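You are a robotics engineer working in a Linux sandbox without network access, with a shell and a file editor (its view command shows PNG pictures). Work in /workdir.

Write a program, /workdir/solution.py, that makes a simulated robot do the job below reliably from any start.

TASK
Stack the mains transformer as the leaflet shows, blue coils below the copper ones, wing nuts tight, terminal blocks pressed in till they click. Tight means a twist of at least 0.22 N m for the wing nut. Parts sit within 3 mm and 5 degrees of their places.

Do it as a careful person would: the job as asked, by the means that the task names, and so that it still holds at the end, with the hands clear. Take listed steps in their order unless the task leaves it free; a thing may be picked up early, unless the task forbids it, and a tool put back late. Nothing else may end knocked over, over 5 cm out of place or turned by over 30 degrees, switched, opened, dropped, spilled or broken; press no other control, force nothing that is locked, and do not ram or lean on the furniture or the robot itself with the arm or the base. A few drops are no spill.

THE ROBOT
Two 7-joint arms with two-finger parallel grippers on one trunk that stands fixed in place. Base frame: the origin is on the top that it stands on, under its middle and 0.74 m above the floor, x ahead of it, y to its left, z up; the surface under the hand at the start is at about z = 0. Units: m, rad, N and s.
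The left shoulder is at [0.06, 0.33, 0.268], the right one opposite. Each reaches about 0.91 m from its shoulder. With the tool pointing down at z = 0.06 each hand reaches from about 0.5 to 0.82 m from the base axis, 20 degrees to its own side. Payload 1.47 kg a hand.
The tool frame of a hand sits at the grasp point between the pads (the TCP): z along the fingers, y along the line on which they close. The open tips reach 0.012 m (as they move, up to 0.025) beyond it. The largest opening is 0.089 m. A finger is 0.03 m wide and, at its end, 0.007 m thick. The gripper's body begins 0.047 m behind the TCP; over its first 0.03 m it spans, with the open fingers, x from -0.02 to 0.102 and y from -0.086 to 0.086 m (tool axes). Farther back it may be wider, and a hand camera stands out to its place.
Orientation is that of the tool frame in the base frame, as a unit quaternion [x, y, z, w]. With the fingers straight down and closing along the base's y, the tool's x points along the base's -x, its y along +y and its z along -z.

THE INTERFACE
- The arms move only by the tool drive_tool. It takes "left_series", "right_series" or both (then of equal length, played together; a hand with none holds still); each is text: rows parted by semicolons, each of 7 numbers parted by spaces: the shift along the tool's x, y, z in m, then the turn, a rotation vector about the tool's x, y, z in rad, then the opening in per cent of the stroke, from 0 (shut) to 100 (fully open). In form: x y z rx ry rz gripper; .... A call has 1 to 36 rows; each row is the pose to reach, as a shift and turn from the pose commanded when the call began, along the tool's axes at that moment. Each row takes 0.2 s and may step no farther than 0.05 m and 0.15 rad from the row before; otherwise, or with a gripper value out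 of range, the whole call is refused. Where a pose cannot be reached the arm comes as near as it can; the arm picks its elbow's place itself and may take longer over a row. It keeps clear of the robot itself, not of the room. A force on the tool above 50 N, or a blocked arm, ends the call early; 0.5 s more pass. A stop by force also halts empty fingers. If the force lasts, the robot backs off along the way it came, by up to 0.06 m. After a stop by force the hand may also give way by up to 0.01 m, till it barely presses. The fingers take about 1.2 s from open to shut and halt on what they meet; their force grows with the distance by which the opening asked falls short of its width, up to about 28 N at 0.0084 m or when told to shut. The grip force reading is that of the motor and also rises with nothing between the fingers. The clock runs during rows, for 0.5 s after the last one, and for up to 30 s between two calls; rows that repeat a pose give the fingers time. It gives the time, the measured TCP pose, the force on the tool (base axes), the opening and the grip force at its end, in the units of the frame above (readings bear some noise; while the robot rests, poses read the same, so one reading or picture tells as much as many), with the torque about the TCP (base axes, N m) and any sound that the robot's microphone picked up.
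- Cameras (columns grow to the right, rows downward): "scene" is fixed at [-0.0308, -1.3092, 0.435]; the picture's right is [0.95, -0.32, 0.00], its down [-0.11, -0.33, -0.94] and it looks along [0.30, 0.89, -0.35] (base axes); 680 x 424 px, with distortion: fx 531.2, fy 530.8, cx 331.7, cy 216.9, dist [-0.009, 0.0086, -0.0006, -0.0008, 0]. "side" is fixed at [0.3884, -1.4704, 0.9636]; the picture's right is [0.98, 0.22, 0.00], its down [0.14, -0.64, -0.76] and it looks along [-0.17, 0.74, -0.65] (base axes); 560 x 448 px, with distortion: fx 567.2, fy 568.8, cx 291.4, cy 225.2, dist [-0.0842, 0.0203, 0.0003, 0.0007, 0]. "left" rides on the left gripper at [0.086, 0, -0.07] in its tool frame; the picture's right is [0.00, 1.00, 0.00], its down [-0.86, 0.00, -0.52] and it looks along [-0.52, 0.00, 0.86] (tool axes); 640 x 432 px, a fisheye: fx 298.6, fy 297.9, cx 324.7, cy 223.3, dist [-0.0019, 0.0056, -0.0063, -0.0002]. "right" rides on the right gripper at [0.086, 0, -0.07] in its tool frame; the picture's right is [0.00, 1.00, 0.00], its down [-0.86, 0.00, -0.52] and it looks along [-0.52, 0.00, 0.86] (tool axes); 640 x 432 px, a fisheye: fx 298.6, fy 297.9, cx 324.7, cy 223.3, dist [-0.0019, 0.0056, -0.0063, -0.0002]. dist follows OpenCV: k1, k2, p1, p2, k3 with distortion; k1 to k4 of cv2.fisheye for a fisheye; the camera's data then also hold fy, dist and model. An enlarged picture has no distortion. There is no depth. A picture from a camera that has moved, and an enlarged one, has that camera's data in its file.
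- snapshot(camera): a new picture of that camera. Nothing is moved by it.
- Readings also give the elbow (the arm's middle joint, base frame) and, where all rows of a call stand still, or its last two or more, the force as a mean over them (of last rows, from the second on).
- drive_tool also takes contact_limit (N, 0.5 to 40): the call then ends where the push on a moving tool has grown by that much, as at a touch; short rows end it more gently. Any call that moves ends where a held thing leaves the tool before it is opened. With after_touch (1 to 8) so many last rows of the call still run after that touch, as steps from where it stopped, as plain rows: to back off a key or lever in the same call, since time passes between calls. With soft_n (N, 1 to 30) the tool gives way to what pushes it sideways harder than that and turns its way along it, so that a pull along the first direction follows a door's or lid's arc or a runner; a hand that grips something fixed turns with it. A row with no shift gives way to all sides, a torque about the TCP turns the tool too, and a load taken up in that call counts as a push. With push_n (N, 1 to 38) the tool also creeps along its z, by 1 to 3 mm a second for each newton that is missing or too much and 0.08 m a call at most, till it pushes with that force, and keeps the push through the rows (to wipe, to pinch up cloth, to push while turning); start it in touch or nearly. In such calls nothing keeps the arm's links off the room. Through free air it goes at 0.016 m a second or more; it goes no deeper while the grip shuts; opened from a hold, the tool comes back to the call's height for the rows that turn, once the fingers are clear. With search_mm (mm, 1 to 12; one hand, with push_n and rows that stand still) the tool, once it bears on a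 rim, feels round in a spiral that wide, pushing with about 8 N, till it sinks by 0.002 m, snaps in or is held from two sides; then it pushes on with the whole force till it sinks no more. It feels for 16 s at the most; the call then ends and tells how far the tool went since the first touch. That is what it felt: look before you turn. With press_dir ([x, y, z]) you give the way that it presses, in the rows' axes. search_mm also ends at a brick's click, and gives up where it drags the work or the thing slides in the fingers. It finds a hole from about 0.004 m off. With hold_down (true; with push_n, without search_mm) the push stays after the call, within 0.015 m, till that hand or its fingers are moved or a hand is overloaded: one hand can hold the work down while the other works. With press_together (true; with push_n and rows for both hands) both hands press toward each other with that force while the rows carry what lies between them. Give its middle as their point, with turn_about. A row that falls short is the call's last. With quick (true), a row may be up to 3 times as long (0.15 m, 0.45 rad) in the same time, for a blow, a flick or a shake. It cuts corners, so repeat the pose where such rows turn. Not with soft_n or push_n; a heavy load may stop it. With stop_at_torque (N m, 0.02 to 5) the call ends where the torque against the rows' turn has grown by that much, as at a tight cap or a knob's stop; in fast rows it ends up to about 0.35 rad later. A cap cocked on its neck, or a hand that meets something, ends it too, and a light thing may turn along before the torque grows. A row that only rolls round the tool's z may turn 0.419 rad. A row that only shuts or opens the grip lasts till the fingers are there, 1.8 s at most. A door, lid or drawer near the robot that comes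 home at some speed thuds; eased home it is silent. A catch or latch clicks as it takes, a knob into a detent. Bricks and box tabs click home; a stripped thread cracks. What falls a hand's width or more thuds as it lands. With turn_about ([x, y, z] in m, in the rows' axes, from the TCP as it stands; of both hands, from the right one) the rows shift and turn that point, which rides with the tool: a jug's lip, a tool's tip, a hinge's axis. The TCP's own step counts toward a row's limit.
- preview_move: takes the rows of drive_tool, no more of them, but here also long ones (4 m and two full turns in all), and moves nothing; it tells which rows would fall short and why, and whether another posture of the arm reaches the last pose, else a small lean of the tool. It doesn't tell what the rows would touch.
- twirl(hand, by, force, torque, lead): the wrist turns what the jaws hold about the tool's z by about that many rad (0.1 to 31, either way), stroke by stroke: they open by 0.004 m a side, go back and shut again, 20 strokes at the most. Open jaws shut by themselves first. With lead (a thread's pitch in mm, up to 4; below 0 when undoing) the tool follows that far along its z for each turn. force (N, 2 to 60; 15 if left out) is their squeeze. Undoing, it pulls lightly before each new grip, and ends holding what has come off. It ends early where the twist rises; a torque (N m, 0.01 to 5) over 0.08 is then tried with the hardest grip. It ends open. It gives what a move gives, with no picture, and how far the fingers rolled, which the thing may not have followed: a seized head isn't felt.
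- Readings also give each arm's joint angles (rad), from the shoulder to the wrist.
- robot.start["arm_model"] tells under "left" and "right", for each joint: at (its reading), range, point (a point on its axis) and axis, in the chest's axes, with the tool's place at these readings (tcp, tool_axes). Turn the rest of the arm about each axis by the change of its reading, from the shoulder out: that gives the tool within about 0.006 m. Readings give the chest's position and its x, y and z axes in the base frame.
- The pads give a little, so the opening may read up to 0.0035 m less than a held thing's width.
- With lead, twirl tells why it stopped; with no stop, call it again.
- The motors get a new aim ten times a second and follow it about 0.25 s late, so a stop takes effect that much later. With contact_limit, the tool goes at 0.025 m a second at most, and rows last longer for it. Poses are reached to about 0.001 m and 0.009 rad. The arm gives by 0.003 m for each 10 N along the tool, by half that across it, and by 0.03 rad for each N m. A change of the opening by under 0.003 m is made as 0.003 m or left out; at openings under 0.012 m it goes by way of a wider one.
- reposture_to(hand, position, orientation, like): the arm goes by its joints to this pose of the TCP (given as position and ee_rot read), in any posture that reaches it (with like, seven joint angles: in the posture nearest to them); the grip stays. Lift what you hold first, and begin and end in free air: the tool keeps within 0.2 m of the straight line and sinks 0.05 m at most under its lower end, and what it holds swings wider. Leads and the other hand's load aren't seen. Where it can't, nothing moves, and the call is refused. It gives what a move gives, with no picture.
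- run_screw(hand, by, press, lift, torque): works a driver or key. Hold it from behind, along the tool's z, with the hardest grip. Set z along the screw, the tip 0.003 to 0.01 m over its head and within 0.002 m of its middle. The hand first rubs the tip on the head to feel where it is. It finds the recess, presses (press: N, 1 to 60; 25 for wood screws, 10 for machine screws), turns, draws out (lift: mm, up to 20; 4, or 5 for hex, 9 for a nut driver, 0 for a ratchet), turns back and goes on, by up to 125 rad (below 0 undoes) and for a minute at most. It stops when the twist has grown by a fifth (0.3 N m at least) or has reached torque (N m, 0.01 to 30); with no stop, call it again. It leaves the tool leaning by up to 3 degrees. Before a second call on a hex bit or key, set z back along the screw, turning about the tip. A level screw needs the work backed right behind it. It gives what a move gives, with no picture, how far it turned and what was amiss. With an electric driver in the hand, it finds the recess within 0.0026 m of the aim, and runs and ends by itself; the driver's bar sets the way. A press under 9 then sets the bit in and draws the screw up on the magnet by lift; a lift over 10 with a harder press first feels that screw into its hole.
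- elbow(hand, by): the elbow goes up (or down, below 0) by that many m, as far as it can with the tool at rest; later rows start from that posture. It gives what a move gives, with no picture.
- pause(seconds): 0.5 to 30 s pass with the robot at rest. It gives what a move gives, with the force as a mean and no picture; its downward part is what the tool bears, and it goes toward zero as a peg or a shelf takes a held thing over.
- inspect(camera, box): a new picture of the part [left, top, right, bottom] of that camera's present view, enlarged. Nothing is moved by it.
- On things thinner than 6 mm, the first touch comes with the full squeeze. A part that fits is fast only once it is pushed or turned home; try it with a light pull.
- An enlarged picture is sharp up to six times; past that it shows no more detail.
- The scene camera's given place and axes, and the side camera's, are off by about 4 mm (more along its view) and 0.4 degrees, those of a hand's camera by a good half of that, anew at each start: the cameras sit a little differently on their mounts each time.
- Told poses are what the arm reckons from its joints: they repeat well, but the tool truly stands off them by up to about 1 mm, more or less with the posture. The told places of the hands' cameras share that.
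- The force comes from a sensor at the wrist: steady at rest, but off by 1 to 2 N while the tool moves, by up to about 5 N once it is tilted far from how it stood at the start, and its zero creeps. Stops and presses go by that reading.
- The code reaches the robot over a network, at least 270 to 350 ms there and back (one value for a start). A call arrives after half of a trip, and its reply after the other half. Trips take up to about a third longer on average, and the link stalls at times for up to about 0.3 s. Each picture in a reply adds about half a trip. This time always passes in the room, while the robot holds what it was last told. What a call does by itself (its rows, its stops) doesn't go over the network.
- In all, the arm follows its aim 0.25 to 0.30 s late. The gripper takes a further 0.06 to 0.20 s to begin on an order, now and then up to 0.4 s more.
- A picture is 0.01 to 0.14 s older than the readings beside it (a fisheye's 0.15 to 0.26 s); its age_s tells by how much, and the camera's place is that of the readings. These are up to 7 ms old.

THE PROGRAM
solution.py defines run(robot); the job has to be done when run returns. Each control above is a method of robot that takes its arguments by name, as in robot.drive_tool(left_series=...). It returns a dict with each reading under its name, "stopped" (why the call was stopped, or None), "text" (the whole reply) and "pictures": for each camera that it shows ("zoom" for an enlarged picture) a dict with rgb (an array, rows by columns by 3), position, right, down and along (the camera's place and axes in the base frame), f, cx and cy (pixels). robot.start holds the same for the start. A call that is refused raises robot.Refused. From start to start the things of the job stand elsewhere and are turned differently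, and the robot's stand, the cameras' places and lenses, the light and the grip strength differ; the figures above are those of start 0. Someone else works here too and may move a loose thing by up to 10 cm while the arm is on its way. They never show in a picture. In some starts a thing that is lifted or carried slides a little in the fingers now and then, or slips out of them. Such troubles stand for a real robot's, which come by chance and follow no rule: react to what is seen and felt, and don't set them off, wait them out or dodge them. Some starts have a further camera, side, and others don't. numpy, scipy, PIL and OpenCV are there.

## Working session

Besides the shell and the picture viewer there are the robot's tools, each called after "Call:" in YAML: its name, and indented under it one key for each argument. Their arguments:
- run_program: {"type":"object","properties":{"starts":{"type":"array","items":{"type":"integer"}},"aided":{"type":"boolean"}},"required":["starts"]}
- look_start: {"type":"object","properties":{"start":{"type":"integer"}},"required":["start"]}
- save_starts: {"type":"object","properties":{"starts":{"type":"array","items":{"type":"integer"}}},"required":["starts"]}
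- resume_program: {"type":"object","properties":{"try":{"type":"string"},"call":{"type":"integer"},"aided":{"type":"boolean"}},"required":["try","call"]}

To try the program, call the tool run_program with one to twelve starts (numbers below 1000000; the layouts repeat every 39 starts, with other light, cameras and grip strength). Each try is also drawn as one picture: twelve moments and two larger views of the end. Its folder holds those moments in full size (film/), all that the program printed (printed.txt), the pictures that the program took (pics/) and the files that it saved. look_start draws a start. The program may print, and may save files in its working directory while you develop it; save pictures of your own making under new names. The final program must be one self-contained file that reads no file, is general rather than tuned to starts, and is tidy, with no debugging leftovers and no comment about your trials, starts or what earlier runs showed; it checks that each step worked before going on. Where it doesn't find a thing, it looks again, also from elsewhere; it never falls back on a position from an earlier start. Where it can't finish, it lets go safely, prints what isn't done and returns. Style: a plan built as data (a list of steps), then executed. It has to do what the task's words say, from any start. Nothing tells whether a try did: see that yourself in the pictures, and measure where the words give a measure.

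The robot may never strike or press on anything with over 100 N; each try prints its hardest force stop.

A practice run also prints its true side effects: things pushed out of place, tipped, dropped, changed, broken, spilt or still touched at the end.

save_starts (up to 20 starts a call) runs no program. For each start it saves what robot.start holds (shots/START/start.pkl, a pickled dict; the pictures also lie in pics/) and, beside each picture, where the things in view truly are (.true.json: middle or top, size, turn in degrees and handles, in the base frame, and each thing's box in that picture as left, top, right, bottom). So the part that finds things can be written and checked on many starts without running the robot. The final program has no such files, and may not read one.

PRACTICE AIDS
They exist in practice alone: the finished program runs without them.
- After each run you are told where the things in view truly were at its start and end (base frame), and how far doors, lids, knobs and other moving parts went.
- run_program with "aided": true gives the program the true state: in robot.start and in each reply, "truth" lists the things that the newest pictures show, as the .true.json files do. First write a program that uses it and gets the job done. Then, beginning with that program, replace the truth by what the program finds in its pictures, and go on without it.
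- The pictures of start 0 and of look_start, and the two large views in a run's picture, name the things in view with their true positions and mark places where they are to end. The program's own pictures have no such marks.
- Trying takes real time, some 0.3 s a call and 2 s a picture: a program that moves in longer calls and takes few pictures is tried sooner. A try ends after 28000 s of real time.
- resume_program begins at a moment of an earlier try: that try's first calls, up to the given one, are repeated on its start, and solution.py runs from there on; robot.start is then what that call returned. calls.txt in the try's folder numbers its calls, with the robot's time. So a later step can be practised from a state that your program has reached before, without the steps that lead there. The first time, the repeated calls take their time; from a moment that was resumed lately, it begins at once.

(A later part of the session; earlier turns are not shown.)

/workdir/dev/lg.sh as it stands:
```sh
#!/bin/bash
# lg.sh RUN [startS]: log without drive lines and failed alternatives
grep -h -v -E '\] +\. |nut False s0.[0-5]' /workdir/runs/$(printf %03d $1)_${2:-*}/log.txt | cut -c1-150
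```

```bash
cd /workdir && bash dev/lg.sh 42 start43 | grep "LEG copper\|LEG yoke\|LOAD.*\(copper\|yoke\)\| > put\|measure.*yoke" | cut -c1-150 | sed 's/^\[\([0-9]*\) [0-9]* [0-9]*s\]/\1/'; grep -h "LOAD" runs/04[12]_*/log.txt | awk '{for(i=1;i<=NF;i++) if($i~/^s[0-9-]/){s=substr($i,2); if(s<0.72) print $5,$6,s}}' | sort | uniq -c | head -20
```

```text
134  > put
255  > put
356 LEG copper coil (80.1 -227.3 14.0 y7.6 t0.0) right w54 (79.3 -209.2 37.3 h90 l-30) -> (208.3 162.5 37.3 h60 l-30) stop 3.7s
367  > put
370   LOAD#50 copper coil SLID s0.95 [-1.68 -0.16  7.7 ] [-0.11 13.62  0.01]
373   LOAD#51 copper coil held s0.94 [-0.31  0.04 -0.28] [ 0.06  0.07 -0.  ]
381 LEG copper coil (205.7 158.1 13.9 y-29.3 t0.0) right w50 (205.7 158.1 23.6 h61 l-0) -> (320.9 -37.1 97.7 h100 l-0) last 0.1s
398   LOAD#56 copper coil held s1.07 [-0.04  0.2  -0.04] [ 0.08 -0.02 -0.09]
407 LEG copper coil (111.6 -414.6 14.0 y13.4 t0.0) right w52 (115.7 -430.9 37.0 h-75 l-30) -> (171.7 -485.6 37.0 h-45 l-30) stop 4.5s
415  > put
418   LOAD#60 copper coil held s0.93 [ 0.07 -0.05  0.17] [-0.07 -0.   -0.48]
425 LEG copper coil (159.4 -473.3 14.0 y44.5 t0.0) right w50 (161.8 -475.7 27.0 h-45 l-15) -> (335.3 -115.0 100.7 h-80 l-15) last 1.1s
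443   LOAD#64 copper coil held s1.13 [ 0.25 -0.4   0.15] [-0.13 -0.23 -0.04]
459   LOAD#67 copper coil held s1.14 [ 0.04 -0.46 -0.06] [-0.15 -0.31 -0.02]
466  > put
469   LOAD#69 copper coil held s0.98 [ 0.43 -0.09  0.27] [-0.08 -0.22 -0.  ]
475 LEG copper coil (200.3 147.1 14.0 y149.9 t0.0) right w50 (200.3 147.1 23.6 h60 l0) -> (335.0 -111.7 97.4 h100 l0) last 0.1s
493   LOAD#73 copper coil held s1.08 [-0.12 -0.11 -0.07] [-0.06  0.06 -0.07]
502 LEG yoke (419.6 -132.1 12.0 y85.3 t0.0) right w24 (418.9 -140.3 30.3 h85 l30) -> (326.5 -66.1 132.9 h-80 l30) last 2.5s
513   measure#77 yoke True s0.96 (418.9 -131.1 12.0 y84.7 t0.0) moved [-0.7   0.93 -0.01] 0.6deg
522   LOAD#78 yoke held s1.05 [ 0.96 -0.35  0.96] [-0.03 -0.09 -0.11]
525   LOAD#80 yoke held s0.97 [ 0.94 -0.36  0.97] [ 0.02 -0.17 -0.19]
541   LOAD#83 yoke held s0.88 [ 0.69 -0.52  0.71] [ 0.12 -0.11 -0.44]
545  > put
549   LOAD#85 yoke SLID s0.92 [-1.75 -0.25  6.89] [-0.03  0.03 -0.06]
551   LOAD#86 yoke SLID s1.15 [ 0.64  0.11 -2.66] [-0.01 -5.04  0.12]
553   LOAD#87 yoke held s1.15 [ 0.11 -0.31  0.1 ] [ 0.04  0.05 -0.17]
560   measure#88 yoke True s0.87 (179.6 167.5 12.0 y-150.2 t0.0) moved [-0.41  1.12 -0.  ] 0.2deg
560 LEG yoke (179.6 167.5 12.0 y-150.2 t0.0) right w24 (179.6 167.5 26.7 h30 l0) -> (328.6 -74.4 129.9 h100 l0) last 0.2s
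570   measure#90 yoke True s0.87 (179.1 167.4 12.0 y-150.1 t0.0) moved [-0.44 -0.09 -0.01] 0.1deg
578   LOAD#91 yoke held s0.95 [-0.04 -0.39  0.13] [-0.08  0.27 -0.29]
585   measure#93 yoke True s1.04 (329.2 -74.4 115.0 y-79.5 t0.1) moved [ 1.27 -0.22  0.01] 0.1deg
645   measure#105 yoke True s0.87 (329.7 -74.3 115.2 y-79.5 t0.2) moved [0.23 0.2  0.28] 0.1deg
732  > put
754  > put
1022  > put
1050  > put
1078  > put
1123  > put
1159  > put
1207  > put
1231  > put
      1 blue coil 0.70
      1 blue coil 0.71
      1 nut SLID 0.29
      1 nut held 0.30
      1 nut held 0.41
      1 nut held 0.57
      1 washer held 0.70
```

```bash
cd /workdir && ls && wc -l src/*.py && cat build.py
```

```text
all.py
build.py
dev
mont.py
pics
runs
shots
solution.py
src
src_034
src_037
src_038
src_039
src_039b
src_041
src_042
start0
   146 src/a_geometry.py
   360 src/b_shapes.py
   485 src/c_vision.py
   311 src/d_arm.py
   181 src/e_bench.py
   317 src/f_planner.py
   549 src/g_worker.py
    47 src/h_plan.py
  2396 total
import glob,sys,base64,pickle
# build.py [hooks] [other dev files] [RUN:CALL]  -- RUN:CALL embeds runs/RUN/v/stateCALL.pkl for resume_program
src=''.join(open(f).read() for f in sorted(glob.glob('/workdir/src/*.py')))
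for extra in sys.argv[1:]:
    if ':' in extra:
        run,call=extra.split(':')[:2]; f=glob.glob(f'/workdir/runs/{run}*/v/state{int(call):04d}.pkl')[0]; raw=open(f,'rb').read()
        step=sum(bool(t[2]) for t in pickle.loads(raw)['things']) if extra.count(':')==1 else int(extra.split(':')[2])
        src+=f'\n_RESUME=({base64.b64encode(raw)!r},{step},{int(call)})\n'; print('resume',f,'at step',step)
    else: src+='\n\n'+open(f'/workdir/dev/{extra}.py').read()
compile(src,'solution.py','exec');open('/workdir/solution.py','w').write(src);print(len(src.splitlines()),'lines')
```

```bash
cd /workdir && cat src/b_shapes.py
```

```text
# ---------------------------------------------------------------- drawings of the things

def line(start, end, pitch):
    """Edge samples (point, direction) that keep off the corners."""
    start, end = np.array(start, float), np.array(end, float)
    length = np.linalg.norm(end - start)
    inset = min(0.2, 3.5 / length)
    steps = np.linspace(inset, 1 - inset, max(2, round(length / pitch)))[:, None]
    return np.hstack([(start + steps * (end - start)) * MM, 0 * steps + (end - start) / length])


def chain(corners, pitch):
    return np.vstack([line(a, b, pitch) for a, b in zip(corners, corners[1:])])


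def oblong(x, y, z, length, width, pitch):
    signs = ((1, 1), (-1, 1), (-1, -1), (1, -1), (1, 1))
    return chain([(x + i * length / 2, y + j * width / 2, z) for i, j in signs], pitch)


def uprights(x, low, high, length, width, pitch):
    corners = [(x + i * length / 2, j * width / 2) for i in (1, -1) for j in (1, -1)]
    return np.vstack([line((*corner, low), (*corner, high), pitch) for corner in corners])


def cuboid(length, width, height, pitch):
    return np.vstack([oblong(0, 0, height / 2, length, width, pitch),
                      oblong(0, 0, -height / 2, length, width, pitch),
                      uprights(0, -height / 2, height / 2, length, width, pitch)])


def circle(x, y, z, radius, count, axis=Z):
    angles = np.linspace(0, 2 * math.pi, count, endpoint=False)
    spokes = np.roll(np.stack([0 * angles, np.cos(angles), np.sin(angles)], 1), axis, 1)
    return np.hstack([((x, y, z) + radius * spokes) * MM, np.cross(np.eye(3)[axis], spokes)])


def box(x, y, z, length, width, height):
    """A solid: middle, half sizes, and whether it is a cylinder about z."""
    return (*(MM * np.array([x, y, z, length / 2, width / 2, height / 2])), 0)


def drum(x, y, z, diameter, height):
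    return (*box(x, y, z, diameter, diameter, height)[:6], 1)


def square_ring(height):
    return ([box(s * 18.82, 0, 0, 12.35, 50, height) for s in (1, -1)]
            + [box(0, s * 18.82, 0, 50, 12.35, height) for s in (1, -1)])


def symmetries(count, flips=False, axis=Z):
    turns = [turn(axis, 2 * math.pi * k / count) for k in range(count)]
    return turns + ([t @ turn((axis + 1) % 3, math.pi) for t in turns] if flips else [])


@dataclass
class Rest:
    """A way in which a thing lies on a level top; it stands if it is also put down that way."""
    pose: np.ndarray
    stands: bool


def rest(height, tip=np.eye(4), stands=True):
    return Rest(raised(tip, height * MM), stands)


@dataclass
class Face:
    """What a thing shows from above in its first rest: a level, and points of its colour there."""
    level: float
    period: float
    points: np.ndarray


def face(level, period, *pairs):
    """The points are given without their mirror images."""
    points = [(i * x, j * y) for x, y in pairs for i in (1, -1) for j in (1, -1)]
    return Face(level * MM, period, np.array(points, float) * MM)


@dataclass
class Shape:
    solids: list
    edges: list = field(default_factory=list)
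    colour: str = "grey"
    face: Face = None
    rests: list = field(default_factory=list)
    rods: list = field(default_factory=list)        # cylinders about z: x, y, low, high, radius
    alike: list = field(default_factory=list)       # turns after which it is the same
    similar: list = field(default_factory=list)     # turns after which it is easily taken for the same
    marks: list = field(default_factory=list)       # points that tell its sides apart, and whether they are plain
    spins: bool = False                             # whether it fits its seat at any heading
    pinches: list = field(default_factory=list)
    tilts: list = field(default_factory=list)       # poses in which it can be let go, to settle into a rest
    dip: float = 0.0                                # how far the tips may reach below its underside
    least_cover: float = 0.12                       # the least share of those points that holds it
    holder: str = ""                                # what it lies on when it is laid out
    crisp: float = 0.85                             # how much of its outline shows in a good picture

    def __post_init__(self):
        self.solids = np.array(self.solids)
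        self.edges = np.vstack([np.zeros((0, 6)), *self.edges])
        corners = abs(self.solids[:, :3]) + self.solids[:, 3:6]
        self.half_sizes, self.radius = corners.max(0), float(np.linalg.norm(corners, axis=1).max())
        shares = np.array(list(itertools.product((-0.6, 0.6), repeat=3)))
        self.inner = (self.solids[:, None, :3] + shares * self.solids[:, None, 3:6]).reshape(-1, 3)
        self.bulk = np.repeat(self.solids[:, 3:6].prod(1), len(shares))     # what each inner point stands for

    def outline(self, eye):
        """The edge samples, with the sides of the cylinders as seen from eye."""
        samples = [self.edges]
        for x, y, low, high, radius in self.rods:
            away = np.array([x, y]) - eye[:2] / MM
            sine = min(radius / max(np.linalg.norm(away), 1e-6), 0.9)
            ahead = unit(away)
            across = np.array([-ahead[1], ahead[0]]) * math.sqrt(1 - sine * sine)
            for side in (across, -across):
                foot = (x, y) + radius * (side - sine * ahead)
                samples.append(line((*foot, low), (*foot, high), max(1.2, (high - low) / 14)))
        return np.vstack(samples)


@dataclass
class Pinch:
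    """A pair of faces to hold a part by, and the points on them that the pads should cover."""
    axis: np.ndarray
    width: float
    patch: np.ndarray
    cost: float = 0.0
    angles: tuple = tuple(np.arange(24) * math.pi / 12)     # round the axis, from which the hand may come


def pinch(axis, width, spread, height=0.0):
    """The pads should cover the box of half sizes spread at that height."""
    patch = np.array(list(itertools.product(np.linspace(-1, 1, 5), repeat=3))) * spread + (0, 0, height)
    return Pinch(np.array(axis, float), width * MM, np.unique(patch, axis=0) * MM)


def round_pinches(width, length, height):
    one = pinch((1, 0, 0), width, (0, width / 8, length / 2), height)
    return [Pinch(to_world(same, one.axis), one.width, to_world(same, one.patch)) for same in symmetries(24)[:12]]


def square_pinches(height):
    return [pinch((1, 0, 0), 50, (0, 12, height / 2)), pinch((0, 1, 0), 50, (12, 0, height / 2))]


def wing_pinches():
    """Pinches on a nut's wing tips. Those at an angle to the wings hold less well, but get at a rolled nut."""
    def tips(*across):
        return np.array([(s * 19.4, s * y, z) for s in (1, -1) for y in across for z in (3.5, 5, 6.5)]) * MM

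    askew = [Pinch(turn(Z, side * 0.7 * WING_DOWN)[:3, X], 38.8 * MM, tips(side * 1.3), 1.5, (QUARTER, -QUARTER))
             for side in (1, -1)]
    return [Pinch(np.eye(3)[X], 38.8 * MM, tips(-1.5, 0, 1.5)), *askew]


PLATE_TOP, LEG_TOP, COLLAR_TOP, STUD_TOP, BAR_TOP = 34.0, 103.0, 33.0, 150.0, 135.0
LEG, STUD, SOCKET = 38.0, 81.0, 21.0
BOARD_TOP = 10 * MM
ON_SIDE, ON_END, UPSIDE_DOWN = turn(X, QUARTER), turn(Y, QUARTER), turn(X, math.pi)
RING_FACE = ((19, 19), (19, 6), (6, 19))
WING = [(8.0, -7.65), (16.9, -2.85), (18.95, 5.0), (16.0, 10.3), (11.2, 8.55), (7.7, 2.2)]
WING_DOWN = math.radians(18.3)      # a nut on its side rolls this far, onto a wing
LEAFLET_SLOPE = turn(Y, -math.radians(62))


def coil(colour):
    edges = [oblong(0, 0, z, side, side, 3) for z in (14, -14) for side in (50, 25.3)]
    edges += [oblong(0, 0, z, 50, 50, 6) for z in (12, -12)]
    return Shape(square_ring(28), edges, colour, face(28, QUARTER, *RING_FACE), [rest(14), rest(25, ON_SIDE, False)],
                 alike=symmetries(4, True), pinches=square_pinches(20))


SHAPES = {
    "core": Shape(
        [box(0, 0, 3.5, 194, 84, 7), box(0, 0, 20, 124, 30, 26), box(0, 0, 33, 132, 54, 2)]
        + [solid for s in (1, -1) for solid in (box(s * LEG, 0, 68.5, 24, 24, 69), drum(s * STUD, 0, 20, 18, 26),
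                                               drum(s * STUD, 0, 91.5, 8, 117))],
        [oblong(0, 0, 6.7, 194, 84, 7), oblong(0, 0, PLATE_TOP, 131.6, 53.6, 4)]
        + [edge for s in (1, -1) for edge in (oblong(s * LEG, 0, LEG_TOP, 23.4, 23.4, 2.5),
                                              uprights(s * LEG, 36, 101, 23.7, 23.7, 8),
                                              oblong(s * LEG, 0, PLATE_TOP, 24, 24, 5),
                                              circle(s * STUD, 0, 32.6, 8.7, 14),
                                              circle(s * STUD, 0, STUD_TOP, 3, 16))],
        "brown", face(PLATE_TOP, math.pi, (5, 5), (5, 20), (16, 12), (30, 21), (58, 21)), [rest(0)],
        rods=[(s * STUD, 0, low, high, 3.9) for s in (1, -1) for low, high in ((40, 128), (130, 149))],
        alike=symmetries(2)),
    "leaflet": Shape([box(152, 0, -50, 304, 420, 100), box(76, 0, -90, 152, 420, 180)],
                     [oblong(152, 0, 0, 304, 420, 8)], rests=[rest(1, LEAFLET_SLOPE)]),
    "board": Shape(
        [box(0, 0, 5, 180, 190, 10)]
        + [solid for s in (1, -1) for solid in (box(s * 60, -65, 14, 17, 41, 8), drum(s * 60, 65, 20, 8, 20))],
        [oblong(0, 0, 10, 180, 190, 7)] + [oblong(0, s * 35, 10, 20, 6, 2) for s in (1, -1)],
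        "wood", face(10, math.pi, (20, 10), (70, 10), (20, 80), (80, 85)), [rest(0)], alike=symmetries(1)),
    "pedestal": Shape([box(0, 0, 4, 70, 70, 8), box(0, 0, 8.5, 38, 38, 17)]),
    "blocks": Shape([box(s * 55, 0, 6, 12, 48, 12) for s in (1, -1)] + [box(0, 0, 2, 98, 12, 4)]),
    "robot": Shape([drum(60, s * 330, 150, 130, 300) for s in (1, -1)]
                   + [drum(0, 0, 30, 92, 60), box(-12, 0, 88, 186, 58, 56)]
                   + [drum(30 - z / 4, 0, z, 52, 60) for z in range(140, 700, 60)]),
    "parked arm": Shape([drum(0, 0, 400, 230, 520)]),
    "room": Shape([box(300, 0, -50, 3000, 3000, 100), box(1200, 0, 500, 1000, 3000, 1000)]
                  + [box(x, s * 1080, z / 2, length, 1000, z) for s in (1, -1)
                     for x, length, z in ((300, 1000, 70), (720, 400, 280))]),
    "spacer": Shape(
        square_ring(6), [oblong(0, 0, z, side, side, 3) for z in (3, -3) for side in (50, 25.3)],
        "red", face(6, QUARTER, *RING_FACE), [rest(3)], alike=symmetries(4, True), pinches=square_pinches(6),
        dip=1.5 * MM, holder="pedestal"),
    "blue coil": coil("blue"),
    "copper coil": coil("copper"),
    "yoke": Shape(
        [box(0, 0, 0, 100, 24, 24)], [cuboid(99.7, 23.7, 23.7, 3)],
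        "grey", face(24, math.pi, (10, 6), (25, 6), (42, 6)), [rest(12), rest(50, ON_END, False)],
        alike=symmetries(4, True, X),
        pinches=[pinch((0, 1, 0), 24, (12, 0, 7)), pinch((0, 0, 1), 24, (12, 7, 0))]),
    "bar": Shape(
        [box(0, 0, 0, 194, 30, 8)],
        [oblong(0, 0, z, 194, 30, 4) for z in (4, -4)]
        + [circle(s * x, 0, z, radius, count) for s in (1, -1) for z in (4, -4)
           for x, radius, count in ((STUD, 4.5, 20), (SOCKET - 7, 2.05, 10), (SOCKET + 7, 2.05, 10))],
        "grey", face(8, math.pi, (5, 8), (45, 8), (70, 8)), [rest(4)], alike=symmetries(2, True),
        pinches=[pinch((0, 1, 0), 30, (12, 0, 4))], dip=2 * MM, holder="blocks"),
    "sleeve": Shape(
        [drum(0, 0, 0, 15, 93)],
        [circle(0, 0, s * z, radius, 20) for s in (1, -1) for radius, z in ((7, 47), (4.65, 46.3))],
        "grey", face(94, 0, (4.3, 4.3)), [rest(47), rest(7.5, ON_SIDE, False)],
        rods=[(0, 0, -46.5, 46.5, 7.4)], alike=symmetries(24, True), crisp=0.75,
        pinches=round_pinches(15, 14, 39) + round_pinches(15, 14, -39)),
    "washer": Shape(
        [drum(0, 0, 0, 24, 3)], [circle(0, 0, z, radius, count) for z in (1.5, -1.5)
                                 for radius, count in ((11.6, 32), (4.6, 20))],
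        "grey", face(3, 0, (6, 6)), [rest(1.5)], alike=symmetries(24, True),
        pinches=round_pinches(24, 3, 0), dip=3 * MM),
    "nut": Shape(
        [drum(0, 0, -4.85, 16, 11.3)] + [solid for s in (1, -1) for solid in (
            box(s * 12.3, 0, -0.3, 8.6, 3.2, 5), box(s * 14.3, 0, 4.5, 7.6, 3.2, 8))],
        [chain([(s * x, y, z) for x, z in WING], 1.4) for s in (1, -1) for y in (1.5, -1.5)]
        + [circle(0, 0, z, radius, round(2.8 * radius))
           for z, radius in ((-10.5, 7.7), (-10.5, 5.3), (-9.85, 8.05), (0.8, 7.4), (0.8, 4.3))],
        "grey", Face(9.6 * MM, 2 * math.pi, MM * np.array([(s * 14, -y) for s in (1, -1) for y in (0, 5)])),
        [rest(8, ON_SIDE @ turn(Z, roll), not roll) for roll in (0, WING_DOWN, -WING_DOWN)]
        + [rest(10.5), rest(10.3, UPSIDE_DOWN, False), rest(7, turn(X, math.radians(122)), False)],
        rods=[(0, 0, -9.85, 0.3, 8.05)], alike=symmetries(2), spins=True, dip=1.5 * MM, least_cover=0.2, crisp=0.7,
        similar=[turn(Z, count * WING_DOWN) for count in (1, -1, 2, -2)],
        tilts=[raised(turn(X, s * angle), (10.5 * math.cos(angle) + 7.7 * math.sin(angle)) * MM)
               for s in (1, -1) for angle in np.radians([14, 29])],
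        pinches=wing_pinches()),
    "terminal": Shape(
        [box(0, 0, 0, 28, 18, 16)] + [drum(s * 7, 0, -11.5, 3.8, 7) for s in (1, -1)],
        [cuboid(27.7, 17.8, 16.1, 1.8)] + [circle(s * 7, 0, 9.2, 3.05, 12) for s in (1, -1)]
        + [circle(s * 7, 9.15, -0.5, 2.15, 12, Y) for s in (1, -1)],
        "green", face(18, 2 * math.pi, (2, 5), (11, 5)),
        [rest(9, ON_SIDE), rest(9, inverse(ON_SIDE)), rest(8, stands=False), rest(9, UPSIDE_DOWN, False),
         rest(14, ON_END, False), rest(14, inverse(ON_END), False)],
        rods=[(s * 7, 0, -14, -8, 1.9) for s in (1, -1)], alike=symmetries(1), similar=symmetries(4, True, X)[1:],
        marks=[(s * x, y, z, plain) for s in (1, -1) for x, y, z, plain in (
            (7, 0, 9.3, False), (7, 9.2, -0.5, False), (7, -9.2, -0.5, True), (9.4, 0, -8.2, True))],
        pinches=[pinch((1, 0, 0), 28, (0, 7, 5), 1.5), pinch((0, 1, 0), 18, (12, 0, 4), 1.5)],
        dip=2.5 * MM, crisp=0.75),
}


@dataclass(eq=False)
class Thing:
    kind: str
    pose: np.ndarray
    score: float = 0.0      # how well the pictures bore it out

    @property
    def shape(self):
        return SHAPES[self.kind]


def undersides(shape, standing=False):
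    """The shape's resting poses, one for each side that it can lie on."""
    poses = [lying.pose @ same for lying in shape.rests if lying.stands or not standing for same in shape.alike]
    return list({tuple(np.round(pose[2], 4) + 0.0): pose for pose in poses[::-1]}.values())


def standing_poses(shape):
    """The poses in which it may be put down."""
    return shape.tilts + undersides(shape, True)


def underside_of(shape, pose):
    return max(undersides(shape), key=lambda side: side[2, :3] @ pose[2, :3])


def floor_of(shape, pose):
    """The height of what the thing rests on."""
    return pose[2, 3] - underside_of(shape, pose)[2, 3]


def lowest_of(shape, pose):
    return to_world(pose, shape.outline(np.ones(3))[:, :3])[:, Z].min()


def slant_of(shape, pose):
    """How far the thing is tipped out of its nearest rest."""
    return math.acos(min(underside_of(shape, pose)[2, :3] @ pose[2, :3], 1))


def levelled(shape, pose, floor):
    """The nearest pose in which the thing rests on the floor."""
    side = underside_of(shape, pose)
    return raised(tipped_up(pose, side[2, :3]), floor + side[2, 3] - pose[2, 3])


def similar_poses(shape, pose):
    """The pose, and the rests on the same floor that it could be mistaken for or could roll into."""
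    others = [pose @ other for other in shape.similar]
    return [pose] + [levelled(shape, other, floor_of(shape, pose)) for other in others if slant_of(shape, other) < 0.05]


def distance_to(solids, points):
    """Signed distance of points to the nearest of the solids, all in the solids' frame."""
    nearest = np.full(points.shape[:-1], np.inf)
    for solid in solids:
        x, y, z = (abs(points[..., k] - solid[k]) for k in range(3))
        if solid[6]:
            x, y = np.sqrt(x * x + y * y), -1.0
        over = np.broadcast_arrays(x - solid[3], y - solid[4], z - solid[5])
        outside = np.sqrt(sum(np.maximum(each, 0) ** 2 for each in over))
        nearest = np.minimum(nearest, outside + np.minimum(functools.reduce(np.maximum, over), 0))
    return nearest


def hidden_by(solids, eye, points, skin):
    """Whether the sight line from eye to each point passes a solid thinned by skin."""
    origin = eye - solids[:, :3]
    ray = (points - eye)[:, None, :] + 1e-12
    half = np.maximum(solids[:, 3:6] - skin, 1e-5)
    one, other = (-half - origin) / ray, (half - origin) / ray
    enter, leave = np.minimum(one, other).max(-1), np.maximum(one, other).min(-1)
    a = (ray[..., :2] ** 2).sum(-1)
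    b = (ray[..., :2] * origin[:, :2]).sum(-1)
    root = b * b - a * ((origin[:, :2] ** 2).sum(-1) - half[:, 0] ** 2)
    chord = np.sqrt(np.maximum(root, 0))
    is_round = solids[:, 6] > 0
    enter = np.where(is_round, np.maximum(enter, (-b - chord) / a), enter)
    leave = np.where(is_round, np.minimum(leave, (-b + chord) / a), leave)
    return (np.maximum(enter, 0) < np.minimum(leave, 1)).any(1)


def tip_reach(opening):
    """How far the finger tips stand beyond the TCP; the linkage swings them out as they close."""
    return math.sqrt(0.055 ** 2 - (opening / 2 - 0.0089) ** 2) - 0.0297


def hand_solids(opening):
    """Fingers and body in the tool frame, as far as they hide things from the hand's camera."""
    y, z = opening / 2 / MM, tip_reach(opening) / MM + 4
    solids, link = [box(0, 0, -95, 42, 108, 110)], max(y - 8, min(y, 8))
    for s in (1, -1):
        solids += [box(0, s * (y + 3.5), z - 23.5, 32, 7, 47), box(0, s * (y + 7), z - 36, 22, 14, 38),
                   box(0, s * (link + 22), z - 70, 30, 44, 56)]
    return np.array(solids)
```

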